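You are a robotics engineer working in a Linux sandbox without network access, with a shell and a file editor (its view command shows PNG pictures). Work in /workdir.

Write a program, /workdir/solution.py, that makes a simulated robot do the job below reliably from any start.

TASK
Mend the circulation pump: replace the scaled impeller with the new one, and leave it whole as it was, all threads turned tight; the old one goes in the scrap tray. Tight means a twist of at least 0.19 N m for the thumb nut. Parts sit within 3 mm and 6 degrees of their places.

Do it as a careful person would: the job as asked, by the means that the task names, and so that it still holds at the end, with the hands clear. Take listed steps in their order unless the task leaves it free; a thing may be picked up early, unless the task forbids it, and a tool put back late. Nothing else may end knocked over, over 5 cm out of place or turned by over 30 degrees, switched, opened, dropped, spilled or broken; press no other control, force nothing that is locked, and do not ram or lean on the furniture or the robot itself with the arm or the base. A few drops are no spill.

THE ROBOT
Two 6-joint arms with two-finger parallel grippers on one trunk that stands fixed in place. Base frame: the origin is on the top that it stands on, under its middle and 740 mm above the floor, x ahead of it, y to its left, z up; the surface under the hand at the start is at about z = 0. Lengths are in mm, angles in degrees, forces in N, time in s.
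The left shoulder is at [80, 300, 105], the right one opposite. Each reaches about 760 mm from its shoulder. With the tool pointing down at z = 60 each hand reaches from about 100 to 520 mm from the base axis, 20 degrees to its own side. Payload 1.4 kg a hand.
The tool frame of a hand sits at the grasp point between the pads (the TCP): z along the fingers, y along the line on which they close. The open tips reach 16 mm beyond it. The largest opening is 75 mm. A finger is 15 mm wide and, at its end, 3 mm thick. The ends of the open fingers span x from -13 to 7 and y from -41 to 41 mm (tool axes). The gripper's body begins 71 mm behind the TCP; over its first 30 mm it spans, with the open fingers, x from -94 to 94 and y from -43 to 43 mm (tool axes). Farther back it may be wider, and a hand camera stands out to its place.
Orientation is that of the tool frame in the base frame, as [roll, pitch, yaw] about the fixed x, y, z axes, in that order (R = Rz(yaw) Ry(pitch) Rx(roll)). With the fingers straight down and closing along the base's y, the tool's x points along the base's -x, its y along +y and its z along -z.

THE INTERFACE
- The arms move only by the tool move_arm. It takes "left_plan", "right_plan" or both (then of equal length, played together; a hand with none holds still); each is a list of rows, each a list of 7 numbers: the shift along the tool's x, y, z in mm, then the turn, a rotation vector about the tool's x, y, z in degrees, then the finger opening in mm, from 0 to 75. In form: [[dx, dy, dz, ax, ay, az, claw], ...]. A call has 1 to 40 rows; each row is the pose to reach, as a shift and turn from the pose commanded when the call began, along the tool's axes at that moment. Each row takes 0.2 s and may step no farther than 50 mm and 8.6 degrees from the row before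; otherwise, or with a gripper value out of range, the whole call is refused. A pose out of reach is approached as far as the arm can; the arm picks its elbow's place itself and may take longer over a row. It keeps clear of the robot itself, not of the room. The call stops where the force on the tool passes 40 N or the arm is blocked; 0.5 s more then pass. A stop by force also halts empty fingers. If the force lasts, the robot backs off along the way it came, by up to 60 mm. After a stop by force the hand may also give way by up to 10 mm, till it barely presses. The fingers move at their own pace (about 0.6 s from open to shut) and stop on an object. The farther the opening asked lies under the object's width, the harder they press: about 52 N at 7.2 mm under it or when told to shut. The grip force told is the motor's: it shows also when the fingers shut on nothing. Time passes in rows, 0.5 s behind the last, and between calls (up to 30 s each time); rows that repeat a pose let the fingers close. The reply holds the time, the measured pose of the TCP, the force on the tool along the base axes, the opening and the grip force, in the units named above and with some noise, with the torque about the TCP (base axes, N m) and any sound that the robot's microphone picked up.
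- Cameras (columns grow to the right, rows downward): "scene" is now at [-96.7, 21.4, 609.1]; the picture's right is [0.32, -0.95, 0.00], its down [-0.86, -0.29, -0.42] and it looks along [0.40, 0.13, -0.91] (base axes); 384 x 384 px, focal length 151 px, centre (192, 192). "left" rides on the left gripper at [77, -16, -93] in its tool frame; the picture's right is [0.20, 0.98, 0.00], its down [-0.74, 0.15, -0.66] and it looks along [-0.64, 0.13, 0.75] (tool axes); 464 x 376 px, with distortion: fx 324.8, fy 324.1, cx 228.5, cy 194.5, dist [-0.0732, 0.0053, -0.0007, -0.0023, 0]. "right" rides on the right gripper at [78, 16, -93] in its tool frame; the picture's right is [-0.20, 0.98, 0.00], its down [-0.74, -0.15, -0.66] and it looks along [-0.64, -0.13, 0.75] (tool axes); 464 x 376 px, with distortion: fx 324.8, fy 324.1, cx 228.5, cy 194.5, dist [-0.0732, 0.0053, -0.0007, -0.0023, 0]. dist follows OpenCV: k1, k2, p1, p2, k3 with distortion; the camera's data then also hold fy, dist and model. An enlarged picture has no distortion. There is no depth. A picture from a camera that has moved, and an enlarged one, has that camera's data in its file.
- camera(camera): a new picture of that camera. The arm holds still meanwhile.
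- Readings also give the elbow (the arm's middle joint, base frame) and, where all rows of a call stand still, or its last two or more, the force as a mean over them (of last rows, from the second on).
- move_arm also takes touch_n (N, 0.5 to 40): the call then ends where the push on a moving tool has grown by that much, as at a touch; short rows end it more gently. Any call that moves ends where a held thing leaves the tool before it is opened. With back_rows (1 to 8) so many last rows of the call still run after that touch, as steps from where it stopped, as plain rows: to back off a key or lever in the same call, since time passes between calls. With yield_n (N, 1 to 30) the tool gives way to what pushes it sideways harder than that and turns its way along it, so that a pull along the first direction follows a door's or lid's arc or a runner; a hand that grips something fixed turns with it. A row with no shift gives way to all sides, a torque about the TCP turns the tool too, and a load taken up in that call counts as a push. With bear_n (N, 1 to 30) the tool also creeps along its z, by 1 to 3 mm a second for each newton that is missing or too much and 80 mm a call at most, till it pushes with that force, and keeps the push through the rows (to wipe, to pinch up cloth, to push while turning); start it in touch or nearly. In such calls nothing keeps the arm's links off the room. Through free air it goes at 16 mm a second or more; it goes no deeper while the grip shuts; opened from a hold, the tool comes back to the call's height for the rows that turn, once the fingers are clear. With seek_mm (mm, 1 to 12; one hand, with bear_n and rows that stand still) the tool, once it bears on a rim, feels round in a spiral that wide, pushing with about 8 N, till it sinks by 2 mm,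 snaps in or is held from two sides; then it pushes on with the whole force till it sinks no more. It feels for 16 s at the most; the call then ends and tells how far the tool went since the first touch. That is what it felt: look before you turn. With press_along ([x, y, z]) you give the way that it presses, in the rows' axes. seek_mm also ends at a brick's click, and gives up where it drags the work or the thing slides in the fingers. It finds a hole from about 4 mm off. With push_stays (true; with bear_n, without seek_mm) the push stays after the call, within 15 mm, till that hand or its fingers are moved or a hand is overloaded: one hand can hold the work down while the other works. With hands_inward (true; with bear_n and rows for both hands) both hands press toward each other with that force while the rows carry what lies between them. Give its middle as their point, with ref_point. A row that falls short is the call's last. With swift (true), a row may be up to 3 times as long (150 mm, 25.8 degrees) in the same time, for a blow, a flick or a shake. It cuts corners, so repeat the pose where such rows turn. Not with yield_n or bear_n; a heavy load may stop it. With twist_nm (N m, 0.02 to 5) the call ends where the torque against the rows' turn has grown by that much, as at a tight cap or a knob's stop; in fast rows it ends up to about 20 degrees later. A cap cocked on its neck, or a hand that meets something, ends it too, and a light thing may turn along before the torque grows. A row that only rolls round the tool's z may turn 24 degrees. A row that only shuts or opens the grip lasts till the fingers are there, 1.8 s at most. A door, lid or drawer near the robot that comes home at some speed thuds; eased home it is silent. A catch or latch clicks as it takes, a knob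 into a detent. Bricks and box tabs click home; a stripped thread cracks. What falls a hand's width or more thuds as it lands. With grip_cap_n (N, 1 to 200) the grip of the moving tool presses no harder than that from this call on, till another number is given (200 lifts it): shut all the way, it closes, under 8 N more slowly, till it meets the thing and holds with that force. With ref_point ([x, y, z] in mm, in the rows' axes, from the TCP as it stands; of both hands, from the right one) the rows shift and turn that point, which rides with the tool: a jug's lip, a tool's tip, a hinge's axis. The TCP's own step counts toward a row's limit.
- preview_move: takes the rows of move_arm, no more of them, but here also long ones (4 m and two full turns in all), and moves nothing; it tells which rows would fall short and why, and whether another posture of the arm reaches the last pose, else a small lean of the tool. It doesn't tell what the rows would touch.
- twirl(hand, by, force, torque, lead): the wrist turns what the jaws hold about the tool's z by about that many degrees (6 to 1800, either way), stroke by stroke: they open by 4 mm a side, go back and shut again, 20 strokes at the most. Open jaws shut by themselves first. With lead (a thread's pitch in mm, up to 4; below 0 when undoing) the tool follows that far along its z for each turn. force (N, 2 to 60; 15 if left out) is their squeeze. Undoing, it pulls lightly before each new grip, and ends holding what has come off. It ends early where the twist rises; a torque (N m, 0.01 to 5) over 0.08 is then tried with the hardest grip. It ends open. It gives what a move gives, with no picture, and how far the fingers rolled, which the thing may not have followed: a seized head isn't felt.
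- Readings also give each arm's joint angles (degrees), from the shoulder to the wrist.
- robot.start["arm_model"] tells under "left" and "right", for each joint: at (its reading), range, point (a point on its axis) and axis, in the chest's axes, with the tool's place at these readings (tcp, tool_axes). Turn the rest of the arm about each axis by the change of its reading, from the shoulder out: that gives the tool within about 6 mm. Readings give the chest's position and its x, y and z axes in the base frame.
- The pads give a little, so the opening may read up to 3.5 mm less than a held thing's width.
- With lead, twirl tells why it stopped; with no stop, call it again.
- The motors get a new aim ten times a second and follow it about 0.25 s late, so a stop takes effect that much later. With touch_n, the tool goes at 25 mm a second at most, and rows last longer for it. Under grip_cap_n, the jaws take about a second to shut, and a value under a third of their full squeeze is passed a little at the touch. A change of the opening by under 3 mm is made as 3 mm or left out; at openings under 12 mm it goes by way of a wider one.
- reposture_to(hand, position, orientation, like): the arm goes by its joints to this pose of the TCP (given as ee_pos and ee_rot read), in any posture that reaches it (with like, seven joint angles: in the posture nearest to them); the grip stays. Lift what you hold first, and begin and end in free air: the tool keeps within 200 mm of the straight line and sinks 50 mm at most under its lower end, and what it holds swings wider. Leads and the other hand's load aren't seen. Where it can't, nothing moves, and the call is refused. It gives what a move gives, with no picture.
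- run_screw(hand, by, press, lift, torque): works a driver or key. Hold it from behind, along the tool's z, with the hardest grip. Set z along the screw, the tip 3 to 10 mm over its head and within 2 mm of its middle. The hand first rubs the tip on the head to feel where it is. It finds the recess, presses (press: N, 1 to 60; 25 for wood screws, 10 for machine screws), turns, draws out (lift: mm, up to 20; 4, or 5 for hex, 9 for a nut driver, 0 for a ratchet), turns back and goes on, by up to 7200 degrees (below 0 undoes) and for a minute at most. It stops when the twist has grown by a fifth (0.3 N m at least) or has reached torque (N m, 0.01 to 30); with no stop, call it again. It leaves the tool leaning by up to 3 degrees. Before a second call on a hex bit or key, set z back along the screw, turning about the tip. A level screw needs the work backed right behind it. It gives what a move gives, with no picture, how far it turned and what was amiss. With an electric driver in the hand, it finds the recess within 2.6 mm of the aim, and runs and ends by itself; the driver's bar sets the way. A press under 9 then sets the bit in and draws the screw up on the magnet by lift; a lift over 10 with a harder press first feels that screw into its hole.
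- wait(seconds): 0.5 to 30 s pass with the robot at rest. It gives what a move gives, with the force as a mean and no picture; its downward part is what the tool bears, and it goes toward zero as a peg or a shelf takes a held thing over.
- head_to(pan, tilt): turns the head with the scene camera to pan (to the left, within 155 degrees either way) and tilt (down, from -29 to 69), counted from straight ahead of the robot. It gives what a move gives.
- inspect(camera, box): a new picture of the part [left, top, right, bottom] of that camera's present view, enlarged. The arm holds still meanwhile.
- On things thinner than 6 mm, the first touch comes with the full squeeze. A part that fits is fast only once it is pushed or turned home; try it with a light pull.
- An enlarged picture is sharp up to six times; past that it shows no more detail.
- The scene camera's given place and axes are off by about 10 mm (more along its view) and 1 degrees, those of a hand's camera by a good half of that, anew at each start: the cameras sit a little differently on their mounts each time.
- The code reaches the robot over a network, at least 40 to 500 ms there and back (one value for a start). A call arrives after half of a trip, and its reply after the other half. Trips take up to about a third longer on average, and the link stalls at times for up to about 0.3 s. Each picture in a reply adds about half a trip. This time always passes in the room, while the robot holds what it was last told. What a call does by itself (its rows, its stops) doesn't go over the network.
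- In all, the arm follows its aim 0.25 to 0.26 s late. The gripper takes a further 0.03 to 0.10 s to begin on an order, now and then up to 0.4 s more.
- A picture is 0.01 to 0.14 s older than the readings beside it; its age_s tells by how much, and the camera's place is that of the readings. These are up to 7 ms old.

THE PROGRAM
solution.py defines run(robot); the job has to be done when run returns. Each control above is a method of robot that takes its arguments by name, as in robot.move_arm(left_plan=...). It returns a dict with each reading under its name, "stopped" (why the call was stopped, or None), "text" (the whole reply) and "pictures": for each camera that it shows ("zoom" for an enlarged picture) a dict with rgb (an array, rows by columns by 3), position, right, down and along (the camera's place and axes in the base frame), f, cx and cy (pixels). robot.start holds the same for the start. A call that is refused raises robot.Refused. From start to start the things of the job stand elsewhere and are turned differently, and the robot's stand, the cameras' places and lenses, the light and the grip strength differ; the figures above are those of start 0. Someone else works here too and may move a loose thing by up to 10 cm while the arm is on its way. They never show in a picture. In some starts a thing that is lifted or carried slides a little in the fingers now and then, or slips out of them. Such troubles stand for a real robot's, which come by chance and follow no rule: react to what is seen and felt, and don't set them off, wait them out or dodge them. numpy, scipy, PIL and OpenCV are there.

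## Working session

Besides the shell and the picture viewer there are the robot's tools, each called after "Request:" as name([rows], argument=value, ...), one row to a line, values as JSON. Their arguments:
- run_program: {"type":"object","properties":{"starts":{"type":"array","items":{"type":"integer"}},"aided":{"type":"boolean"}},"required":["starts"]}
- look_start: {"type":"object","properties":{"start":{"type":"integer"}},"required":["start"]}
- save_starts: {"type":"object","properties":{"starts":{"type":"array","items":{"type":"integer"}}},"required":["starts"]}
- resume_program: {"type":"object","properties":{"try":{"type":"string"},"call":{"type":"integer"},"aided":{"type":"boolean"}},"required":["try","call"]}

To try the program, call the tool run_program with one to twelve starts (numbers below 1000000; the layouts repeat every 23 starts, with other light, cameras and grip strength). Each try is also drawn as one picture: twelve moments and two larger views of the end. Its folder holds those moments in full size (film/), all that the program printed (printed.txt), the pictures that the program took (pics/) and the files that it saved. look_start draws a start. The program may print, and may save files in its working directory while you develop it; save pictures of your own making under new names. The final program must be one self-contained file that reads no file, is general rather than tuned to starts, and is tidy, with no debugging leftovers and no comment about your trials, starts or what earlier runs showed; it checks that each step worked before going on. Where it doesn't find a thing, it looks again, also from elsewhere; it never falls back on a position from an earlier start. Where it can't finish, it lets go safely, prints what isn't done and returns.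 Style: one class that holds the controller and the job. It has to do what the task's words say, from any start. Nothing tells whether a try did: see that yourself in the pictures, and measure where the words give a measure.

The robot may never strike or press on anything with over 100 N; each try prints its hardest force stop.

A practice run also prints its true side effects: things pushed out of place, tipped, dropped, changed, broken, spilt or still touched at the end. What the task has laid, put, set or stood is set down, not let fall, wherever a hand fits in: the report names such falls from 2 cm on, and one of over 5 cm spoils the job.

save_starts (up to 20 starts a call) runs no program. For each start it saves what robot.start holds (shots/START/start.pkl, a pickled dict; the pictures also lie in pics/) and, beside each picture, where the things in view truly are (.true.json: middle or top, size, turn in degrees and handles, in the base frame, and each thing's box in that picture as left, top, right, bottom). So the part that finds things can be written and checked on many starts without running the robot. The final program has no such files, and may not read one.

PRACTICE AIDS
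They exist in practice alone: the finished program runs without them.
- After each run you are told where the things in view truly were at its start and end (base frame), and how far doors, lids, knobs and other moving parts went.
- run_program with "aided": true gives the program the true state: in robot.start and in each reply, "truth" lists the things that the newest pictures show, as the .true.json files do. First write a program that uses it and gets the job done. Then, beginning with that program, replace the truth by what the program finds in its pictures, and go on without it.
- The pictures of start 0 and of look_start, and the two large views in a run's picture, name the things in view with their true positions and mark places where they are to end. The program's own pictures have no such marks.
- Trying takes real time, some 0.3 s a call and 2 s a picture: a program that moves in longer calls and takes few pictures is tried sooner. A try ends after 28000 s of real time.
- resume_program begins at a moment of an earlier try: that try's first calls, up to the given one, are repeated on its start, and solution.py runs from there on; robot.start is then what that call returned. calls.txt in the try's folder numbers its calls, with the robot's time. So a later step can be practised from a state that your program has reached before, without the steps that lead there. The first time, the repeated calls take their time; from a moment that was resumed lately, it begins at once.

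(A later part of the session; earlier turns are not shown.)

```bash
cd /workdir/dev; python final.py; mkdir -p v9; cp p?.py v9/; cp ../solution.py solution_run031.py; awk 'length>120' ../solution.py | wc -l; cat p4.py
```

```text
unused: []
dups: {'misses', 'sample'}
1689 lines; longest 120 over 130: 0
0
    # ---- what is where

    def in_pump(self, part, rise=0.0):
        """The pose of a part that stands so far over its seat."""
        return self.pump @ frame((part.x, 0, part.seat + rise))

    def where(self, part):
        if part is self.held:
            return self.tool() @ self.grasp
        return self.in_pump(part, part.rise) if part.place == "pump" else part.pose

    def assembly(self, but=None):
        """The pump's shape with the parts that are on it."""
        return BODY + [solid for part in self.parts if part.place == "pump" and part is not but
                       for solid in moved(part.shape, part.x, part.seat + part.rise)]

    def loose(self, but=None):
        """Shapes and poses of the parts that are off the pump."""
        return [(part.shape, self.where(part)) for part in self.parts
                if part.place != "pump" and part is not but and self.where(part) is not None]

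    def headroom(self):
        """The height of a carried part's underside, or of the fingertips, that clears the pump."""
        return max(solid[6] for solid in self.assembly()) + 10

    def things(self, but=None):
        """Shapes and poses of all that is known to stand on the bench."""
        things = [(BODY, self.pump), (walls(SCRAP_TRAY), self.scrap_tray), (walls(PARTS_TRAY), self.parts_tray),
                  (LEAFLET, self.leaflet)]
        things += [(part.shape, self.where(part)) for part in self.parts if part is not self.held and part is not but]
        return [(shape, pose) for shape, pose in things if pose is not None]

    def relief(self, P, margin, but=None):
        """The height of the tallest thing within a margin of each point."""
        top = np.zeros(len(P))
        for shape, pose in self.things(but):
            if norm(P[:, :2] - pose[:2, 3], axis=1).min() < 280:
                local = apply(inv(upright(pose, 0)), P)
                for solid in shape:
                    local[:, 2] = (solid[5] + solid[6]) / 2
                    hit = self.inside([solid], local, -margin)
                    top[hit] = np.maximum(top[hit], solid[6] + pose[2, 3])
        return top

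    def screened(self, p, eye, but=None):
        """Whether something stands between a point and a camera."""
        line = np.linspace(p, eye, 150)
        return any(self.inside(shape, apply(inv(pose), line), -2).any() for shape, pose in self.things(but))

    def eye(self, T):
        """The hand camera's place for a pose of the tool."""
        return (T @ inv(self.mount))[:3, 3]

    def hides(self, part, T):
        """Whether something hides a loose part from the hand at a pose."""
        return self.screened(apply(part.pose, (0, 0, part.height / 2)) + (0, 0, 8), self.eye(T), part)

    def floor_at(self, p):
        """The height of the bench, of a tray's floor or of the pump's plate."""
        floors = ((SCRAP_TRAY[0], self.scrap_tray, TRAY_FLOOR), (PARTS_TRAY[0], self.parts_tray, TRAY_FLOOR),
                  (BODY[0], self.pump, 6))
        return max(z * self.inside([solid], np.r_[apply(inv(pose), p)[:2], solid[5] + 1], 0)
                   for solid, pose, z in floors)

    # ---- looking

    def fit(self, picture, shape, pose, height, spread, others=(), **search):
        """Like locate, with poses in the base frame."""
        camera = inv(picture["pose"])
        others = [(other, camera @ its_pose) for other, its_pose in others]
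        T, share, _ = self.locate(picture, shape, camera @ pose, (0, 0, height), spread, others, **search)
        return picture["pose"] @ T, share

    def fit_pump(self, picture, pose, spread, reach, but=None):
        """The pump's pose near an expected one, without going by the one part whose height is in doubt."""
        centre = pose @ up(90)
        others = self.loose() + ([(but.shape, self.where(but))] if but else [])
        expected = upright(centre, centre[2, 3]) @ up(-90)
        return self.fit(picture, self.assembly(but), expected, 90, spread, others, reach=reach,
                        depths=np.arange(-spread[2], spread[2] + 1, 3), yaws=(0,) if reach < 30 else range(-12, 13, 4))

    def see_pump(self, picture, spread=(4, 4, 3, 0.3, 0.3, 1), reach=16, but=None):
        T, share = self.fit_pump(picture, self.pump, spread, reach, but)
        if share > 0.45:
            self.pump = T
        return share > 0.45

    def scan_pump(self, picture, pose, reach, count):
        shape = [solid for solid in self.assembly() if solid[6] > 70 or solid is BODY[0]]
        return self.scan(picture, shape, GREY, 0, pose[:3, 3], reach, yaw_of(pose) + np.arange(-20, 21, 4), count)

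    def rescan_pump(self, picture, reach=130):
        """Finds the pump in a picture where it may be well off its known place."""
        fits = [self.fit_pump(picture, pose, (12, 12, 12, 3, 3, 3), 40)
                for _, pose in self.scan_pump(picture, self.pump, reach, 3)]
        T, share = max(fits, key=lambda fit: fit[1])
        if share > 0.5:
            self.pump = T
        return share > 0.5

    def see_held(self, picture):
        """Updates how the held part sits in the fingers. It is expected where it was gripped, or last slid to."""
        part, tool = self.held, self.tool()
        yaws = np.arange(-9, 10, 3) if part is self.cover else (0,)
        T, share = self.fit(picture, part.shape, tool @ self.first_grasp, part.grip, (1.5, 1.5, 1.5, 0.6, 0.6, 6),
                            reach=18, depths=(-3, 0, 3), yaws=yaws)
        for tip in (0, -12, 12, -25, 25) if share < 0.5 else ():
            pose = tool @ frame(PAD) @ turn(y=tip) @ frame(-PAD) @ self.first_grasp
            slid, its_share = self.fit(picture, part.shape, pose, part.grip, (5, 5, 5, 3, 3, 6), reach=30,
                                       depths=(-8, -4, 0, 4, 8), yaws=2 * np.array(yaws), keep=2)
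            if its_share > max(share + 0.1, 0.6):
                T, share = slid, its_share
        if share > 0.45:
            self.grasp = inv(tool) @ T
            if norm(vec_of(inv(self.first_grasp) @ self.grasp)) > 3.5:
                self.first_grasp = self.grasp
        return share > 0.45

    def see_part(self, part, picture, reach=14):
        """Updates the pose of a part that lies near its known place."""
        centre = part.pose @ up(part.height)
        expected = part.pose if slope_of(part.pose) > 3 else upright(centre, centre[2, 3]) @ up(-part.height)
        others = self.loose(part) + [(self.assembly(), self.pump)]
        search = dict(reach=reach, depths=(-3, 0, 3), yaws=(-4, 0, 4) if part is self.cover else (0,))
        T, share = self.fit(picture, part.shape, expected, part.height, (8, 8, 3, 0.6, 0.6, 3), others, **search)
        if share < 0.6:
            tipped, its_share = self.fit(picture, part.shape, expected, part.height, (8, 8, 6, 8, 8, 4), others,
                                         **search)
            T, share = (tipped, its_share) if its_share > share + 0.15 else (T, share)
        if share < (0.58 if slope_of(expected) < 45 else 0.48) or self.tint(picture, part, T) < 0.15:
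            return False
        part.pose = T
        return True

    def colours(self, picture, shape, pose):
        """The colours just inside the outline of a shape at a pose."""
        P = self.visible(picture, shape, inv(picture["pose"]) @ pose)[0] * [0.8, 0.8, 1]
        uv, _, seen = self.on_picture(picture, inv(picture["pose"]) @ pose, P, P)
        u, v = uv[seen].round().astype(int).T
        return self.chroma(picture["image"][v, u])

    def tint(self, picture, part, pose):
        """How well the colour at a pose suits a part."""
        colours = self.colours(picture, part.shape, pose)
        return self.likeness(colours, part.colour).sum() / max(1, len(colours))

    def agreement(self, picture, shape, pose, others):
        """How well the picture's edges run along those of a shape at a pose."""
        camera = inv(picture["pose"])
        _, uv, normals = self.visible(picture, shape, camera @ pose, [(other, camera @ T) for other, T in others], 1.0)
        return self.slide(picture, uv, normals, 0)[0, 0]

    def roundness(self, picture, shape, pose):
        """How much the picture's edges along a shape's outline differ in direction; 0 for straight ones."""
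        u, v = self.visible(picture, shape, inv(picture["pose"]) @ pose, (), 1.0)[1].round().astype(int).T
        slant = picture["slant"][:, v, u]
        return (norm(slant, axis=0).sum() - norm(slant.sum(1))) / max(1, len(u))

    def candidates(self, part, picture, centre, reach):
        """Likely poses of a loose part, on the bench or on the pump, leaving out places that are hidden or taken."""
        yaws = yaw_of(part.pose) + (np.arange(-90, 90, 5) if part is self.cover else np.zeros(1))
        taken = [self.where(other)[:3, 3] for other in self.parts
                 if other is not part and self.where(other) is not None]
        found = [(score, up(self.floor_at(pose[:3, 3]) - 2) @ pose)
                 for score, pose in self.scan(picture, part.shape, part.colour, 2, centre, reach, yaws, 12)]
        if norm(centre[:2] - self.pump[:2, 3]) < reach + 40:
            top = 101 if self.cover.place == "pump" else 86
            on_top = self.scan(picture, part.shape, part.colour, top, self.pump[:3, 3], 50, yaws, 2)
            found += [(0.9 * score, pose) for score, pose in on_top]
        return [pose for score, pose in sorted(found, key=lambda pair: -pair[0])
                if score > 0.22 and all(norm(pose[:3, 3] - other) > 22 for other in taken) and
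                not self.screened(apply(pose, (0, 0, part.height + 3)), picture["pose"][:3, 3], part)][:3]

    def identify(self, part, picture):
        """Updates the pose of a part that lies near its known place, upright or not.

        A tipped nut has to shimmer and look round, which tells it from the yellow tray's edges.
        """
        middle, yaw, floor = apply(part.pose, (0, 0, part.height / 2)), yaw_of(part.pose), part.pose[2, 3]
        picture, others = self.enlarge(picture, middle), self.loose(part) + [(self.assembly(), self.pump)]
        ray = middle - picture["pose"][:3, 3]
        fits = []
        for (slope, heading), shape in product([way for way in ATTITUDES if way[0] <= part.tips], part.looks):
            pose = frame(middle) @ turn(z=heading) @ turn(y=slope) @ turn(z=yaw - heading) @ up(-part.height / 2)
            pose = frame(ray / ray[2] * (floor - span(part.shape, pose)[0])) @ pose
            sway = 2 if slope % 180 else 0.8
            T, _ = self.fit(picture, shape, pose, part.height / 2, (2, 2, 2, sway, sway, 3), others, reach=36,
                            depths=(-6, 0, 6) if slope == 0 else (0,),
                            yaws=(-4, 0, 4) if part is self.cover else (0,), keep=1)
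            score = np.mean([self.agreement(picture, look, T, others) for look in part.looks])
            fits.append((score + part.steady * (slope == 0), T))
        score, T = max(fits, key=lambda fit: fit[0])
        tipped = slope_of(T) > 5
        least = (0.3 if part.shape is NUT else 0.52 if tipped else 0.47) + part.steady * (not tipped)
        if score < least or self.tint(picture, part, T) < 0.15:
            return False
        if tipped and part.shape is NUT and (norm(self.colours(picture, KNURLED_NUT, T).std(0)) < 0.09 or
                                             self.roundness(picture, KNURLED_NUT, T) < 0.25):
            return False
        part.pose = T
        return True

    def spot(self, part, picture, reach):
        """Searches a hand picture for a loose part."""
        last = part.pose
        for part.pose in self.candidates(part, picture, last[:3, 3], reach):
            if self.identify(part, picture):
                return True
        part.pose = last
        return False

    def viewpoint(self, p, back, spin):
        """A pose of the hand over the pump's height that looks at a place with that spin, from that far short of it."""
        q = p - back * rot([0, 0, self.azimuth(p) + spin])[:, 0]
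        spin = np.clip(spin + wrap(self.azimuth(p) - self.azimuth(q)), -105, 105)
        for radius in np.r_[np.clip(self.radius(q), 190, 480):189:-20]:
            T = self.hovering(radius, self.azimuth(q), self.headroom() + (self.held.grip if self.held else 20), spin)
            if self.hand_clear(T, 75, margin=6):
                break
        return T

    def glance(self, p, back=50, part=None):
        """A picture of a place; if a part is looked for there, from a side on which nothing hides it."""
        ways = [(65, 105), (65, -105)] if self.radius(p) < 210 else [(back, spin) for spin in (0, 55, -55, 105, -105)]
        views = [self.viewpoint(p, *way) for way in (ways if part else ways[:1])]
        T = next((T for T in views if not self.screened(p + (0, 0, 12), self.eye(T), part)), views[0])
        self.opening = self.opening if self.held else 75
        self.carry(T)
        return self.snap()

    def see_scrap_tray(self):
        """Updates the scrap tray's pose, by the hand camera or else by overviews. Returns a hand picture of it."""
        for surveyed in (False, True):
            picture = self.glance(self.scrap_tray[:3, 3], 30)
            score, pose = self.scan(picture, SCRAP_TRAY, RED, 0, self.scrap_tray[:3, 3], 130, range(0, 90, 2), 1)[0]
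            if score > 0.3:
                self.scrap_tray = pose
            if score > 0.3 or surveyed:
                return picture
            self.find_scrap_tray()

    def find_scrap_tray(self):
        for picture in map(self.align, self.overviews()):
            score, pose = self.scan(picture, SCRAP_TRAY, RED, 0, BENCH, 480, range(0, 90, 2), 1)[0]
            if score > 0.5:
                self.scrap_tray = pose
                return
        raise RuntimeError("the scrap tray is nowhere to be seen")

    def search(self, part):
        """Finds a loose part that isn't at its known place: near it, round the pump, then all over the bench."""
        last = part.pose
        p = last[:3, 3] * [1, 1, 0]
        sideways = rot([0, 0, self.azimuth(p)])[:, 1] * 120
        round_pump = sorted(apply(self.pump, [(70, 0, 6), (-70, 0, 6), (0, 75, 6), (0, -75, 6)]),
                            key=lambda q: norm(q - p))
        places = [(p, 70), (p, 170), *((q, 50) for q in round_pump), (p + sideways, 90), (p - sideways, 90)]
        near = ((self.glance(q, back, part), q, 230) for q, back in places)
        wide = ((self.align(picture), np.array(BENCH), 480) for picture in self.overviews())
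        for picture, centre, reach in chain(near, wide):
            for part.pose in self.candidates(part, picture, centre, reach):
                view = self.glance(apply(part.pose, (0, 0, part.height / 2)), 50, part)
                self.see_pump(view, (8, 8, 6, 1, 1, 1), 25)
                if self.spot(part, view, 50):
                    return
            part.pose = last
        raise RuntimeError(f"the {part.name} is nowhere to be seen")

    def overviews(self):
        """Overviews with the arm to either side, and then with the head turned."""
        pan, tilt = self.robot.start["head pan, tilt"]
        for azimuth, swing in ((90, 0), (-20, 0), (90, 30), (90, -30)):
            self.travel(self.hovering(240, azimuth, 160), 160)
            if abs(self.state["head pan, tilt"][0] - pan - swing) > 3:
                self.call("head_to", pan=pan + swing, tilt=tilt)
            yield self.overview()

    def align(self, picture):
        """Corrects the pose of an overview by the pump in it."""
        T, share = self.fit(picture, self.assembly(), self.pump, 60, (20, 20, 15, 1, 1, 1),
                            reach=45, depths=(-20, -10, 0, 10, 20))
        return dict(picture, pose=self.pump @ inv(T) @ picture["pose"]) if share > 0.45 else picture

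    def pump_guesses(self, pictures):
        """Places where the pump may stand, with its likely yaws: from overviews, then all over the hand's range."""
        fitted = 0
        for picture in self.overviews():
            pictures.append(picture)
            if fitted < 0.75:
                mount, share, _ = self.fit_mount(self.snap(), 75)
                if share > fitted:
                    self.mount, fitted = mount, share
            if fitted <= 0.5:
                continue
            least = 0.33 if len(pictures) == 1 else 0.22
            for score, pose in self.scan(picture, PUMP_TOP, GREY, 0, BENCH, 480, range(0, 180, 4)):
                if score > least and pose[0, 3] > 120 and 130 < self.radius(pose[:3, 3]) < 480:
                    yield pose[:3, 3], [yaw_of(pose)]
        for radius, azimuth in product((250, 370), (-20, 10, 40, -50, 70)) if fitted > 0.5 else ():
            yield self.polar(radius, azimuth), range(0, 180, 36)

    def confirm_pump(self, p, yaws):
        """Looks for the pump around a place with the hand camera, allowing for a wrist that isn't as it reads."""
        self.pump = frame(p)
        picture = self.glance(p, max(45, self.radius(p) - 300))
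        fits = []
        for yaw in yaws:
            guesses = []
            for pitch, roll in product((0, -4, 4, -8, 8), (0, -4, 4)):
                offsets = np.array([0.0, 0, 0, pitch, roll, 0])
                view = dict(picture, pose=self.corrected(self.joints(), self.reading(), offsets) @ inv(self.mount))
                guesses.append((*self.scan_pump(view, frame(p) @ turn(z=yaw), 130, 1)[0], view, offsets))
            guesses.sort(key=lambda guess: -guess[0])
            fits += [(*self.fit_pump(view, pose, (12, 12, 12, 3, 3, 3), 40), offsets)
                     for _, pose, view, offsets in guesses[:6]]
        T, share, offsets = max(fits, key=lambda fit: fit[1])
        if share > 0.55:
            self.pump, self.offsets = T, offsets
        return share > 0.55

    def find_pump(self):
        """Finds the pump and ends with the hand over it. Returns the overviews taken."""
        pictures = []
        for p, yaws in self.pump_guesses(pictures):
            if self.confirm_pump(p, yaws):
                seen = self.pump[:3, 3] * [1, 1, 0]
                if norm(seen[:2] - p[:2]) < 60 or self.confirm_pump(seen, [yaw_of(self.pump)]):
                    return pictures
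        raise RuntimeError("the pump is nowhere to be seen")

    def fit_offsets(self, sightings):
        """Adds the present view of the pump to the sightings, and fits the joints' offsets and its pose to them."""
        sightings.append((self.joints(), self.reading(), inv(self.pump) @ self.tool()))

        def misses(x):
            pump = frame((x[6], x[7], 0)) @ turn(z=x[8])
            views = [vec_of(inv(self.corrected(q, read, x[:6])) @ pump @ seen) for q, read, seen in sightings]
            return np.r_[x[:6] / [1, 0.7, 1, 3, 3, 3], (views / np.repeat([0.8, 0.25], 3)).ravel()]

        x = least_squares(misses, np.r_[self.offsets, self.pump[:2, 3], yaw_of(self.pump)], loss="soft_l1", f_scale=3).x
        self.offsets, self.pump = x[:6], frame((x[6], x[7], 0)) @ turn(z=x[8])
        self.doubt = max(0, 3 - len(sightings))

    def warmth(self, picture, pose, point):
        """How much more red than blue shows at a point of the pump; 0 if it is out of sight."""
        uv, _, seen = self.on_picture(picture, inv(picture["pose"]) @ pose, point[None], point[None])
        if not seen[0] or self.screened(apply(pose, point + (0, 0, 6)), picture["pose"][:3, 3]):
            return 0
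        return self.chroma(picture["image"][int(uv[0, 1]), int(uv[0, 0])]) @ (1, -1)

    def calibrate(self):
        """Looks at the pump from several postures to learn the joints' offsets and on which side its pipe is."""
        sightings, warmths = [], []
        self.fit_offsets(sightings)
        for back, spin in ((30, 0), (0, 55), (0, 105), (70, 30), (0, -55), (0, -105), (-20, 0)):
            p = self.pump[:3, 3]
            self.travel(self.hovering(max(self.radius(p) - back, 190), self.azimuth(p), 155, spin), 155)
            picture = self.snap()
            if self.see_pump(picture, (8, 8, 6, 2, 2, 2), 35) or self.rescan_pump(picture, 50):
                warmths.append([self.warmth(picture, self.pump @ turn(z=yaw), PIPE_END) for yaw in (0, 180)])
                self.fit_offsets(sightings)
        if len(sightings) < 4:
            raise RuntimeError("the hand camera doesn't make out the pump")
        self.pump = self.pump @ turn(z=180 * np.max(warmths, 0).argmin())

    def survey(self):
        """Finds the pump, both trays, the leaflet and the new impeller."""
        pictures = self.find_pump()
        self.calibrate()
        things = ((SCRAP_TRAY, RED, range(0, 90, 2)), (PARTS_TRAY, YELLOW, range(0, 180, 2)),
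                  (LEAFLET_LINES, PAPER, range(-180, 0, 2)))
        best = [(0, None)] * len(things)
        for picture in map(self.align, chain(pictures, self.overviews())):
            for k, (shape, colour, yaws) in enumerate(things):
                found = self.scan(picture, shape, colour, 0, BENCH, 480, yaws)
                if shape is LEAFLET_LINES:
                    found = [(score, pose) for score, pose in found if apply(inv(pose), self.pump[:3, 3])[1] < -120]
                best[k] = max([best[k], *found], key=lambda pair: pair[0])
            if best[0][0] > 0.5 and best[1][0] > 0.3:
                break
        else:
            raise RuntimeError("a tray is nowhere to be seen")
        self.scrap_tray, self.parts_tray, self.leaflet = (pose if score > 0.28 else None for score, pose in best)
        self.new.pose = self.parts_tray @ up(TRAY_FLOOR)
        on_tray = [pose for pose in self.candidates(self.new, picture, self.parts_tray[:3, 3], 190) if pose[2, 3] > 1]
        self.new.pose = (on_tray + [self.new.pose])[0]
        if not self.spot(self.new, self.glance(self.new.pose[:3, 3]), 60):
            self.search(self.new)
```

Request:
run_program(starts=[147,148,149,150,151,152,153,154,155,156,157,158], aided=false)

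```text
start 147: the program ran to its end; ended at 966 s after 725 calls; force stops 0; side effects: none; picture: runs/031_start147/film.png
truly, at the start (base frame, mm): pump motor middle [280.0, 113.0, 57.0], turned -101.0 degrees; new impeller middle [280.0, 316.0, 18.0], turned -91.0 degrees; pump cover middle [276.0, 114.0, 105.0], turned -101.0 degrees; thumb nut middle [288.0, 181.0, 109.0], turned -101.0 degrees; thumb nut middle [263.0, 47.0, 109.0], turned -101.0 degrees; scrap top [399.0, -205.0, 4.0], turned -95.0 degrees; parts tray middle [371.0, 374.0, 6.0], turned -91.0 degrees; scrap tray middle [399.0, -205.0, 13.0], turned -95.0 degrees; leaflet middle [635.0, 50.0, 133.0], turned -90.0 degrees
truly, at the end (base frame, mm): pump motor middle [279.0, 114.0, 57.0], turned -100.0 degrees; new impeller middle [274.0, 115.0, 82.0], turned -136.0 degrees; pump cover middle [274.0, 115.0, 105.0], turned -101.0 degrees; thumb nut middle [287.0, 182.0, 109.0], turned 177.0 degrees; thumb nut middle [262.0, 48.0, 109.0], turned -161.0 degrees; scaled impeller middle [371.0, -173.0, 18.0], turned -116.0 degrees; scrap top [399.0, -205.0, 4.0], turned -95.0 degrees; scrap tray middle [399.0, -205.0, 13.0], turned -95.0 degrees; parts tray middle [371.0, 374.0, 6.0], turned -91.0 degrees; leaflet middle [635.0, 50.0, 133.0], turned -90.0 degrees

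start 148: the program ran to its end; ended at 1225 s after 757 calls; force stops 0; side effects: none; picture: runs/031_start148/film.png
truly, at the start (base frame, mm): pump motor middle [347.0, 271.0, 57.0], turned -144.0 degrees; new impeller middle [477.0, 453.0, 18.0], turned -125.0 degrees; guide ring middle [344.0, 275.0, 88.0], turned -144.0 degrees; pump cover middle [344.0, 275.0, 105.0], turned -144.0 degrees; thumb nut middle [399.0, 315.0, 109.0], turned -144.0 degrees; thumb nut middle [289.0, 235.0, 109.0], turned -144.0 degrees; scaled impeller middle [344.0, 275.0, 82.0], turned -144.0 degrees; scrap top [222.0, 39.0, 4.0], turned -132.0 degrees; parts tray middle [585.0, 451.0, 6.0], turned -125.0 degrees; leaflet middle [555.0, 11.0, 133.0], turned -135.0 degrees; scrap tray middle [222.0, 39.0, 13.0], turned -132.0 degrees
truly, at the end (base frame, mm): pump motor middle [347.0, 271.0, 57.0], turned -143.0 degrees; new impeller middle [344.0, 275.0, 82.0], turned -148.0 degrees; pump cover middle [343.0, 274.0, 105.0], turned -143.0 degrees; thumb nut middle [398.0, 315.0, 109.0], turned 54.0 degrees; thumb nut middle [289.0, 234.0, 109.0], turned 94.0 degrees; scaled impeller middle [223.0, 41.0, 18.0], turned 163.0 degrees; scrap top [222.0, 39.0, 4.0], turned -132.0 degrees; scrap tray middle [222.0, 39.0, 13.0], turned -132.0 degrees; leaflet middle [555.0, 11.0, 133.0], turned -135.0 degrees; parts tray middle [585.0, 451.0, 6.0], turned -125.0 degrees

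start 149: the program ran to its end; ended at 1289 s after 795 calls; force stops 0; side effects: none; picture: runs/031_start149/film.png
truly, at the start (base frame, mm): pump motor middle [413.0, 129.0, 57.0], turned -95.0 degrees; new impeller middle [489.0, 400.0, 18.0], turned -133.0 degrees; pump cover middle [408.0, 129.0, 105.0], turned -95.0 degrees; thumb nut middle [415.0, 197.0, 109.0], turned -95.0 degrees; thumb nut middle [402.0, 61.0, 109.0], turned -95.0 degrees; scrap top [208.0, -37.0, 4.0], turned -155.0 degrees; parts tray middle [595.0, 383.0, 6.0], turned -133.0 degrees; scrap tray middle [208.0, -37.0, 13.0], turned -155.0 degrees; leaflet middle [555.0, -60.0, 133.0], turned -135.0 degrees
truly, at the end (base frame, mm): pump motor middle [412.0, 130.0, 57.0], turned -95.0 degrees; guide ring middle [408.0, 129.0, 88.0], turned -96.0 degrees; pump cover middle [407.0, 130.0, 105.0], turned -96.0 degrees; thumb nut middle [413.0, 198.0, 109.0], turned 156.0 degrees; thumb nut middle [401.0, 62.0, 109.0], turned 180.0 degrees; scaled impeller middle [211.0, -38.0, 18.0], turned -136.0 degrees; scrap top [208.0, -37.0, 4.0], turned -155.0 degrees; scrap tray middle [208.0, -37.0, 13.0], turned -155.0 degrees; leaflet middle [555.0, -60.0, 133.0], turned -135.0 degrees

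start 150: the program ran to its end; ended at 1139 s after 727 calls; force stops 0; side effects: none; picture: runs/031_start150/film.png
truly, at the start (base frame, mm): pump motor middle [339.0, 166.0, 57.0], turned -92.0 degrees; new impeller middle [529.0, 403.0, 18.0], turned -156.0 degrees; pump cover middle [334.0, 166.0, 105.0], turned -92.0 degrees; thumb nut middle [336.0, 234.0, 109.0], turned -92.0 degrees; thumb nut middle [332.0, 98.0, 109.0], turned -92.0 degrees; scrap top [209.0, -49.0, 4.0], turned -131.0 degrees; parts tray middle [621.0, 345.0, 6.0], turned -156.0 degrees; leaflet middle [501.0, -110.0, 133.0], turned -134.0 degrees; scrap tray middle [209.0, -49.0, 13.0], turned -131.0 degrees
truly, at the end (base frame, mm): pump motor middle [338.0, 166.0, 57.0], turned -92.0 degrees; new impeller middle [333.0, 166.0, 82.0], turned 166.0 degrees; pump cover middle [334.0, 167.0, 105.0], turned -92.0 degrees; thumb nut middle [336.0, 234.0, 109.0], turned 179.0 degrees; thumb nut middle [331.0, 98.0, 109.0], turned 173.0 degrees; scaled impeller middle [209.0, -47.0, 18.0], turned -117.0 degrees; scrap top [209.0, -49.0, 4.0], turned -131.0 degrees; leaflet middle [501.0, -110.0, 133.0], turned -134.0 degrees; scrap tray middle [209.0, -49.0, 13.0], turned -131.0 degrees

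start 151: the program ran to its end; ended at 1366 s after 871 calls; force stops 0; side effects: none; picture: runs/031_start151/film.png
truly, at the start (base frame, mm): pump motor middle [410.0, 163.0, 57.0], turned -120.0 degrees; new impeller middle [477.0, 357.0, 18.0], turned -135.0 degrees; pump cover middle [405.0, 165.0, 105.0], turned -120.0 degrees; thumb nut middle [439.0, 224.0, 109.0], turned -120.0 degrees; thumb nut middle [371.0, 107.0, 109.0], turned -120.0 degrees; scrap top [197.0, -42.0, 4.0], turned -140.0 degrees; parts tray middle [583.0, 336.0, 6.0], turned -135.0 degrees; scrap tray middle [197.0, -42.0, 13.0], turned -140.0 degrees; leaflet middle [555.0, -60.0, 133.0], turned -135.0 degrees
truly, at the end (base frame, mm): pump motor middle [408.0, 163.0, 57.0], turned -120.0 degrees; new impeller middle [404.0, 166.0, 82.0], turned -163.0 degrees; pump cover middle [404.0, 166.0, 105.0], turned -121.0 degrees; thumb nut middle [438.0, 225.0, 109.0], turned 134.0 degrees; thumb nut middle [370.0, 107.0, 109.0], turned 121.0 degrees; scaled impeller middle [202.0, -46.0, 18.0], turned -167.0 degrees; scrap top [197.0, -42.0, 4.0], turned -140.0 degrees; scrap tray middle [197.0, -42.0, 13.0], turned -140.0 degrees; leaflet middle [555.0, -60.0, 133.0], turned -135.0 degrees

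start 152: the program ran to its end; ended at 1123 s after 743 calls; force stops 0; side effects: none; picture: runs/031_start152/film.png
truly, at the start (base frame, mm): pump motor middle [370.0, 331.0, 57.0], turned -177.0 degrees; guide ring middle [370.0, 336.0, 88.0], turned -177.0 degrees; pump cover middle [370.0, 336.0, 105.0], turned -177.0 degrees; thumb nut middle [438.0, 339.0, 109.0], turned -177.0 degrees; thumb nut middle [302.0, 332.0, 109.0], turned -177.0 degrees; scrap top [316.0, 38.0, 4.0], turned -132.0 degrees; scrap tray middle [316.0, 38.0, 13.0], turned -132.0 degrees; parts tray middle [709.0, 417.0, 6.0], turned -144.0 degrees; leaflet middle [575.0, -21.0, 133.0], turned -139.0 degrees
truly, at the end (base frame, mm): pump motor middle [370.0, 331.0, 57.0], turned -177.0 degrees; new impeller middle [370.0, 335.0, 82.0], turned -124.0 degrees; pump cover middle [369.0, 335.0, 105.0], turned -177.0 degrees; thumb nut middle [438.0, 339.0, 109.0], turned 145.0 degrees; thumb nut middle [302.0, 332.0, 109.0], turned 67.0 degrees; scaled impeller middle [314.0, 39.0, 18.0], turned 131.0 degrees; scrap top [316.0, 38.0, 4.0], turned -132.0 degrees; scrap tray middle [316.0, 38.0, 13.0], turned -132.0 degrees; leaflet middle [575.0, -21.0, 133.0], turned -139.0 degrees

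start 153: the program ran to its end; ended at 1001 s after 744 calls; force stops 0; side effects: none; picture: runs/031_start153/film.png
truly, at the start (base frame, mm): pump motor middle [332.0, 82.0, 57.0], turned -121.0 degrees; new impeller middle [273.0, 318.0, 18.0], turned -87.0 degrees; pump cover middle [328.0, 84.0, 105.0], turned -121.0 degrees; thumb nut middle [363.0, 142.0, 109.0], turned -121.0 degrees; thumb nut middle [293.0, 26.0, 109.0], turned -121.0 degrees; scrap top [370.0, -191.0, 4.0], turned -86.0 degrees; parts tray middle [360.0, 382.0, 6.0], turned -87.0 degrees; scrap tray middle [370.0, -191.0, 13.0], turned -86.0 degrees; leaflet middle [635.0, 50.0, 133.0], turned -90.0 degrees
truly, at the end (base frame, mm): pump motor middle [331.0, 83.0, 57.0], turned -120.0 degrees; new impeller middle [327.0, 85.0, 82.0], turned -131.0 degrees; pump cover middle [327.0, 86.0, 105.0], turned -120.0 degrees; thumb nut middle [361.0, 144.0, 109.0], turned 128.0 degrees; thumb nut middle [293.0, 27.0, 109.0], turned 156.0 degrees; scaled impeller middle [346.0, -172.0, 18.0], turned -139.0 degrees; scrap top [370.0, -191.0, 4.0], turned -86.0 degrees; scrap tray middle [370.0, -191.0, 13.0], turned -86.0 degrees; parts tray middle [360.0, 382.0, 6.0], turned -87.0 degrees; leaflet middle [635.0, 50.0, 133.0], turned -90.0 degrees

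start 154: the program ran to its end; ended at 985 s after 712 calls; force stops 0; side effects: none; picture: runs/031_start154/film.png
truly, at the start (base frame, mm): pump motor middle [220.0, 407.0, 57.0], turned -79.0 degrees; new impeller middle [113.0, 622.0, 18.0], turned -89.0 degrees; pump cover middle [216.0, 406.0, 105.0], turned -79.0 degrees; thumb nut middle [228.0, 339.0, 109.0], turned -79.0 degrees; scrap top [218.0, 144.0, 4.0], turned -101.0 degrees; parts tray middle [201.0, 684.0, 6.0], turned -89.0 degrees; leaflet middle [485.0, 350.0, 133.0], turned -90.0 degrees; tea towel middle [84.0, -550.0, 12.0], its own corners [[-59.0, -411.0, 1.0], [-40.0, -654.0, 1.0], [212.0, -677.0, 1.0], [209.0, -445.0, 1.0]], 48% lying open
truly, at the end (base frame, mm): pump motor middle [221.0, 407.0, 57.0], turned -79.0 degrees; new impeller middle [216.0, 406.0, 82.0], turned -133.0 degrees; pump cover middle [216.0, 406.0, 105.0], turned -79.0 degrees; scaled impeller middle [211.0, 144.0, 18.0], turned -159.0 degrees; scrap top [218.0, 144.0, 4.0], turned -101.0 degrees; parts tray middle [201.0, 684.0, 6.0], turned -89.0 degrees; leaflet middle [485.0, 350.0, 133.0], turned -90.0 degrees; scrap tray middle [218.0, 144.0, 13.0], turned -101.0 degrees; tea towel middle [84.0, -550.0, 12.0], its own corners [[-59.0, -411.0, 1.0], [-40.0, -654.0, 1.0], [212.0, -677.0, 1.0], [209.0, -445.0, 1.0]], 48% lying open

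start 155: the program ran to its end; ended at 986 s after 709 calls; force stops 0; side effects: none; picture: runs/031_start155/film.png
truly, at the start (base frame, mm): pump motor middle [263.0, 301.0, 57.0], turned -113.0 degrees; new impeller middle [438.0, 392.0, 18.0], turned -133.0 degrees; pump cover middle [258.0, 303.0, 105.0], turned -113.0 degrees; thumb nut middle [231.0, 240.0, 109.0], turned -113.0 degrees; scrap top [187.0, -12.0, 4.0], turned -143.0 degrees; parts tray middle [545.0, 373.0, 6.0], turned -133.0 degrees; leaflet middle [520.0, -25.0, 133.0], turned -135.0 degrees; scrap tray middle [187.0, -12.0, 13.0], turned -143.0 degrees
truly, at the end (base frame, mm): pump motor middle [262.0, 301.0, 57.0], turned -113.0 degrees; new impeller middle [258.0, 303.0, 82.0], turned -146.0 degrees; pump cover middle [258.0, 302.0, 105.0], turned -113.0 degrees; thumb nut middle [284.0, 365.0, 109.0], turned 106.0 degrees; thumb nut middle [231.0, 240.0, 109.0], turned 124.0 degrees; scaled impeller middle [186.0, -14.0, 18.0], turned 179.0 degrees; scrap top [187.0, -12.0, 4.0], turned -143.0 degrees; leaflet middle [520.0, -25.0, 133.0], turned -135.0 degrees; scrap tray middle [187.0, -12.0, 13.0], turned -143.0 degrees; parts tray middle [545.0, 373.0, 6.0], turned -133.0 degrees

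start 156: the program ran to its end; ended at 1067 s after 718 calls; force stops 0; side effects: none; picture: runs/031_start156/film.png
truly, at the start (base frame, mm): pump motor middle [348.0, 151.0, 57.0], turned -170.0 degrees; new impeller middle [449.0, 350.0, 18.0], turned -136.0 degrees; pump cover middle [347.0, 155.0, 105.0], turned -170.0 degrees; thumb nut middle [414.0, 168.0, 109.0], turned -170.0 degrees; thumb nut middle [280.0, 143.0, 109.0], turned -170.0 degrees; scrap top [216.0, -24.0, 4.0], turned -121.0 degrees; parts tray middle [555.0, 326.0, 6.0], turned -136.0 degrees; scrap tray middle [216.0, -24.0, 13.0], turned -121.0 degrees; leaflet middle [555.0, -60.0, 133.0], turned -135.0 degrees
truly, at the end (base frame, mm): pump motor middle [347.0, 150.0, 57.0], turned -169.0 degrees; new impeller middle [347.0, 155.0, 82.0], turned -168.0 degrees; pump cover middle [347.0, 155.0, 105.0], turned -170.0 degrees; thumb nut middle [413.0, 168.0, 109.0], turned 43.0 degrees; thumb nut middle [280.0, 143.0, 109.0], turned 118.0 degrees; scaled impeller middle [218.0, -28.0, 18.0], turned 154.0 degrees; scrap top [216.0, -24.0, 4.0], turned -121.0 degrees; scrap tray middle [216.0, -24.0, 13.0], turned -121.0 degrees; leaflet middle [555.0, -60.0, 133.0], turned -135.0 degrees; parts tray middle [555.0, 326.0, 6.0], turned -136.0 degrees

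start 157: the program ran to its end; ended at 544 s after 298 calls; force stops 0; side effects: cp nut0 on the floor; picture: runs/031_start157/film.png
truly, at the start (base frame, mm): pump motor middle [349.0, 249.0, 57.0], turned -136.0 degrees; new impeller middle [479.0, 458.0, 18.0], turned -136.0 degrees; guide ring middle [345.0, 253.0, 88.0], turned -136.0 degrees; pump cover middle [345.0, 253.0, 105.0], turned -136.0 degrees; thumb nut middle [394.0, 300.0, 109.0], turned -136.0 degrees; thumb nut middle [297.0, 205.0, 109.0], turned -136.0 degrees; scaled impeller middle [345.0, 253.0, 82.0], turned -136.0 degrees; scrap top [202.0, 36.0, 4.0], turned -142.0 degrees; parts tray middle [584.0, 435.0, 6.0], turned -136.0 degrees; leaflet middle [555.0, 11.0, 133.0], turned -135.0 degrees; scrap tray middle [202.0, 36.0, 13.0], turned -142.0 degrees
truly, at the end (base frame, mm): pump motor middle [349.0, 249.0, 57.0], turned -135.0 degrees; new impeller middle [479.0, 458.0, 18.0], turned -136.0 degrees; pump cover middle [346.0, 252.0, 105.0], turned -135.0 degrees; thumb nut middle [327.0, 59.0, 8.0], turned 91.0 degrees; scrap top [202.0, 36.0, 4.0], turned -142.0 degrees; scrap tray middle [202.0, 36.0, 13.0], turned -142.0 degrees; leaflet middle [555.0, 11.0, 133.0], turned -135.0 degrees; parts tray middle [584.0, 435.0, 6.0], turned -136.0 degrees
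Stopped: the thumb nut is nowhere to be seen. Not done: taking off a thumb nut, taking off the cover, taking off the guide ring, scrapping the old impeller, gathering the thumb nuts, fitting the new impeller, fitting the guide ring, fitting the cover, tightening a thumb nut, tightening a thumb nut, checking the scrap tray.

start 158: the program ran to its end; ended at 1201 s after 815 calls; force stops 0; side effects: none; picture: runs/031_start158/film.png
truly, at the start (base frame, mm): pump motor middle [411.0, 114.0, 57.0], turned -179.0 degrees; new impeller middle [456.0, 347.0, 18.0], turned -137.0 degrees; pump cover middle [410.0, 119.0, 105.0], turned -179.0 degrees; thumb nut middle [478.0, 120.0, 109.0], turned -179.0 degrees; thumb nut middle [342.0, 118.0, 109.0], turned -179.0 degrees; scrap top [232.0, -25.0, 4.0], turned -126.0 degrees; parts tray middle [561.0, 322.0, 6.0], turned -137.0 degrees; scrap tray middle [232.0, -25.0, 13.0], turned -126.0 degrees; leaflet middle [559.0, -59.0, 133.0], turned -134.0 degrees
truly, at the end (base frame, mm): pump motor middle [411.0, 114.0, 57.0], turned -179.0 degrees; new impeller middle [410.0, 119.0, 82.0], turned -168.0 degrees; pump cover middle [410.0, 119.0, 105.0], turned -178.0 degrees; thumb nut middle [478.0, 121.0, 109.0], turned -1.0 degrees; thumb nut middle [342.0, 118.0, 109.0], turned 56.0 degrees; scaled impeller middle [231.0, -23.0, 18.0], turned 146.0 degrees; scrap top [232.0, -25.0, 4.0], turned -126.0 degrees; scrap tray middle [232.0, -25.0, 13.0], turned -126.0 degrees; leaflet middle [559.0, -59.0, 133.0], turned -134.0 degrees
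```

```bash
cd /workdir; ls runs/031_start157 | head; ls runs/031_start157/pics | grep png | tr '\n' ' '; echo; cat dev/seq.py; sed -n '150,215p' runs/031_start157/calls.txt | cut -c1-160
```

```text
calls.txt
film
film.png
pics
printed.txt
solution.py
000_left.png 000_right.png 000_scene.png 002_scene.png 003_zoom.png 004_zoom.png 005_zoom.png 006_zoom.png 007_zoom.png 008_zoom.png 009_left.png 012_left.png 015_left.png 017_left.png 020_left.png 022_left.png 025_left.png 028_left.png 031_left.png 034_left.png 035_zoom.png 040_left.png 047_left.png 054_left.png 059_left.png 064_left.png 069_left.png 074_left.png 079_left.png 084_left.png 089_left.png 094_left.png 098_left.png 103_left.png 105_left.png 109_left.png 115_left.png 128_left.png 132_left.png 146_left.png 151_left.png 158_left.png 167_left.png 171_left.png 176_left.png 180_left.png 185_left.png 189_left.png 194_left.png 198_left.png 202_left.png 207_left.png 211_left.png 214_left.png 219_left.png 225_left.png 234_left.png 237_left.png 242_left.png 245_left.png 248_left.png 251_left.png 253_left.png 254_zoom.png 256_left.png 258_left.png 260_left.png 262_left.png 265_left.png 267_left.png 269_scene.png 270_zoom.png 271_zoom.png 272_zoom.png 273_zoom.png 274_zoom.png 275_zoom.png 277_left.png 279_left.png 281_scene.png 282_zoom.png 283_zoom.png 284_zoom.png 285_zoom.png 286_zoom.png 287_zoom.png 289_left.png 291_left.png 294_scene.png 295_zoom.png 296_zoom.png 297_zoom.png 298_zoom.png 299_zoom.png 300_zoom.png 301_zoom.png 302_zoom.png 303_zoom.png 304_zoom.png 305_zoom.png 306_zoom.png 308_left.png 310_left.png 311_zoom.png 315_scene.png 316_zoom.png 317_zoom.png 318_zoom.png 319_zoom.png 320_zoom.png 321_zoom.png 322_zoom.png 323_zoom.png 324_zoom.png 325_zoom.png 326_zoom.png 327_zoom.png 329_left.png 
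import glob,sys,cv2,numpy as np,os
def files(run,s):
    return sorted(glob.glob(f'/workdir/runs/{run}_start{s}/pics/*.png'),key=lambda p:int(os.path.basename(p).split('_')[0]))
def tile(p,s):
    im=cv2.resize(cv2.imread(p),(290,235)); cv2.putText(im,f'{s} {os.path.basename(p)[:-4]}',(5,16),0,0.5,(0,255,255),2); return im
run,out=sys.argv[1:3]; T=[]
for a in sys.argv[3:]:
    s,lo,hi=map(int,a.split(':'))
    T+=[tile(p,s) for p in files(run,s) if lo<=int(os.path.basename(p).split('_')[0])<=hi]
while len(T)%6: T.append(0*T[0])
cv2.imwrite(out,np.vstack([np.hstack(T[k:k+6]) for k in range(0,len(T),6)]))
150 311.5 s camera
151 314.6 s move_arm
152 317.6 s move_arm
153 320.5 s move_arm
154 320.8 s camera
155 323.8 s move_arm
156 326.9 s move_arm
157 329.7 s move_arm
158 330.0 s camera
159 333.0 s move_arm
160 336.1 s move_arm
161 338.9 s move_arm
162 339.3 s camera
163 342.3 s move_arm
164 345.3 s move_arm
165 348.1 s move_arm
166 348.4 s camera
167 350.9 s move_arm
168 354.0 s move_arm
169 356.8 s move_arm
170 357.1 s camera
171 360.1 s move_arm
172 363.2 s move_arm
173 366.0 s move_arm
174 366.3 s camera
175 369.3 s move_arm
176 372.5 s move_arm
177 375.4 s move_arm
178 375.8 s camera
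179 378.2 s move_arm
180 381.2 s move_arm
181 384.1 s move_arm
182 384.4 s camera
183 386.3 s move_arm
184 387.6 s move_arm
185 387.9 s camera
186 388.9 s preview_move
187 391.4 s move_arm
188 392.6 s move_arm
189 392.9 s camera
190 394.6 s move_arm
191 396.1 s move_arm
192 397.3 s move_arm
193 398.5 s move_arm
194 399.8 s move_arm
195 400.1 s camera
196 401.6 s move_arm
197 402.8 s move_arm
198 404.1 s move_arm
199 406.1 s move_arm
200 407.4 s move_arm
201 408.6 s move_arm
202 410.0 s move_arm
203 410.2 s camera
204 410.8 s preview_move
205 413.1 s move_arm
206 413.3 s camera
207 414.9 s move_arm
208 416.5 s move_arm
209 417.8 s move_arm
210 419.5 s move_arm
211 419.9 s camera
212 422.9 s move_arm
213 424.2 s move_arm
214 424.5 s camera
215 427.4 s move_arm
```

View /workdir/runs/031_start157/film.png

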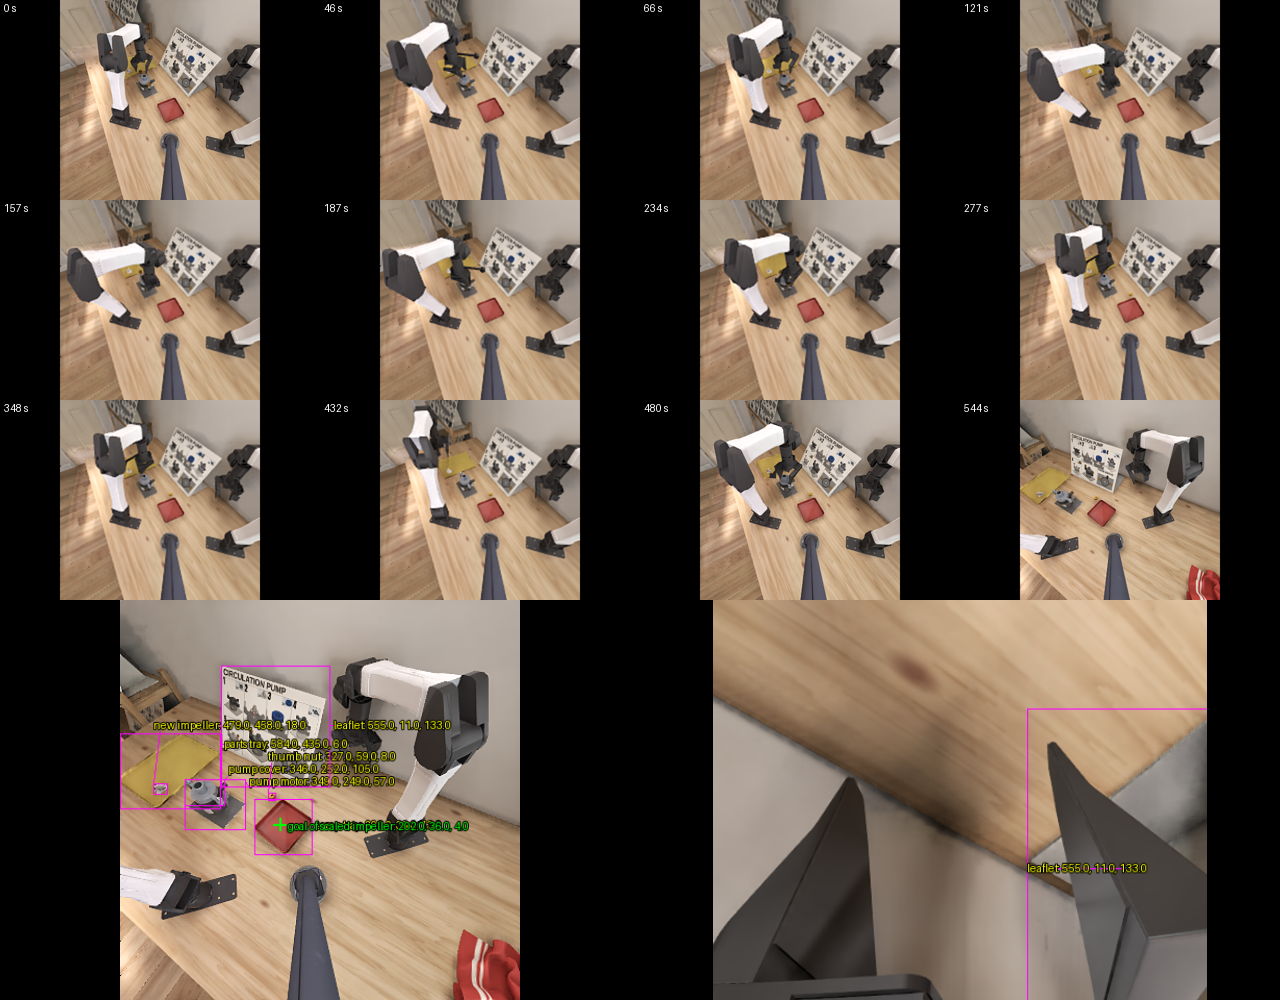

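```bash
cd /workdir; python dev/seq.py 031 /tmp/s.png 157:214:268; sed -n '183,235p' runs/031_start157/calls.txt | tr '\n' ';'; cat runs/031_start157/pics/234_left.json; echo; cat runs/031_start157/pics/237_left.json
```

```text
183 386.3 s move_arm;184 387.6 s move_arm;185 387.9 s camera;186 388.9 s preview_move;187 391.4 s move_arm;188 392.6 s move_arm;189 392.9 s camera;190 394.6 s move_arm;191 396.1 s move_arm;192 397.3 s move_arm;193 398.5 s move_arm;194 399.8 s move_arm;195 400.1 s camera;196 401.6 s move_arm;197 402.8 s move_arm;198 404.1 s move_arm;199 406.1 s move_arm;200 407.4 s move_arm;201 408.6 s move_arm;202 410.0 s move_arm;203 410.2 s camera;204 410.8 s preview_move;205 413.1 s move_arm;206 413.3 s camera;207 414.9 s move_arm;208 416.5 s move_arm;209 417.8 s move_arm;210 419.5 s move_arm;211 419.9 s camera;212 422.9 s move_arm;213 424.2 s move_arm;214 424.5 s camera;215 427.4 s move_arm;216 428.6 s move_arm;217 429.0 s camera;218 431.9 s move_arm;219 432.2 s camera;220 434.3 s move_arm;221 434.7 s camera;222 435.3 s inspect;223 445.8 s move_arm;224 446.1 s camera;225 448.0 s move_arm;226 448.3 s camera;227 450.5 s move_arm;228 450.9 s camera;229 454.0 s move_arm;230 454.3 s camera;231 457.9 s move_arm;232 458.3 s camera;233 461.0 s move_arm;234 461.4 s camera;235 465.6 s move_arm;{"position": [301.3, 282.5, 239.9], "right": [-0.2107, 0.9772, -0.0279], "down": [0.6322, 0.1579, 0.7586], "along": [0.7457, 0.1422, -0.651], "f": 324.8, "cx": 228.5, "cy": 194.5, "fy": 324.1, "dist": [-0.0732, 0.0053, -0.0007, -0.0023, 0], "model": "radial", "age_s": 0.024}
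{"position": [240.5, 348.3, 247.8], "right": [-0.51, 0.8599, -0.0249], "down": [0.5579, 0.3526, 0.7513], "along": [0.6548, 0.3693, -0.6595], "f": 324.8, "cx": 228.5, "cy": 194.5, "fy": 324.1, "dist": [-0.0732, 0.0053, -0.0007, -0.0023, 0], "model": "radial", "age_s": 0.036}
```

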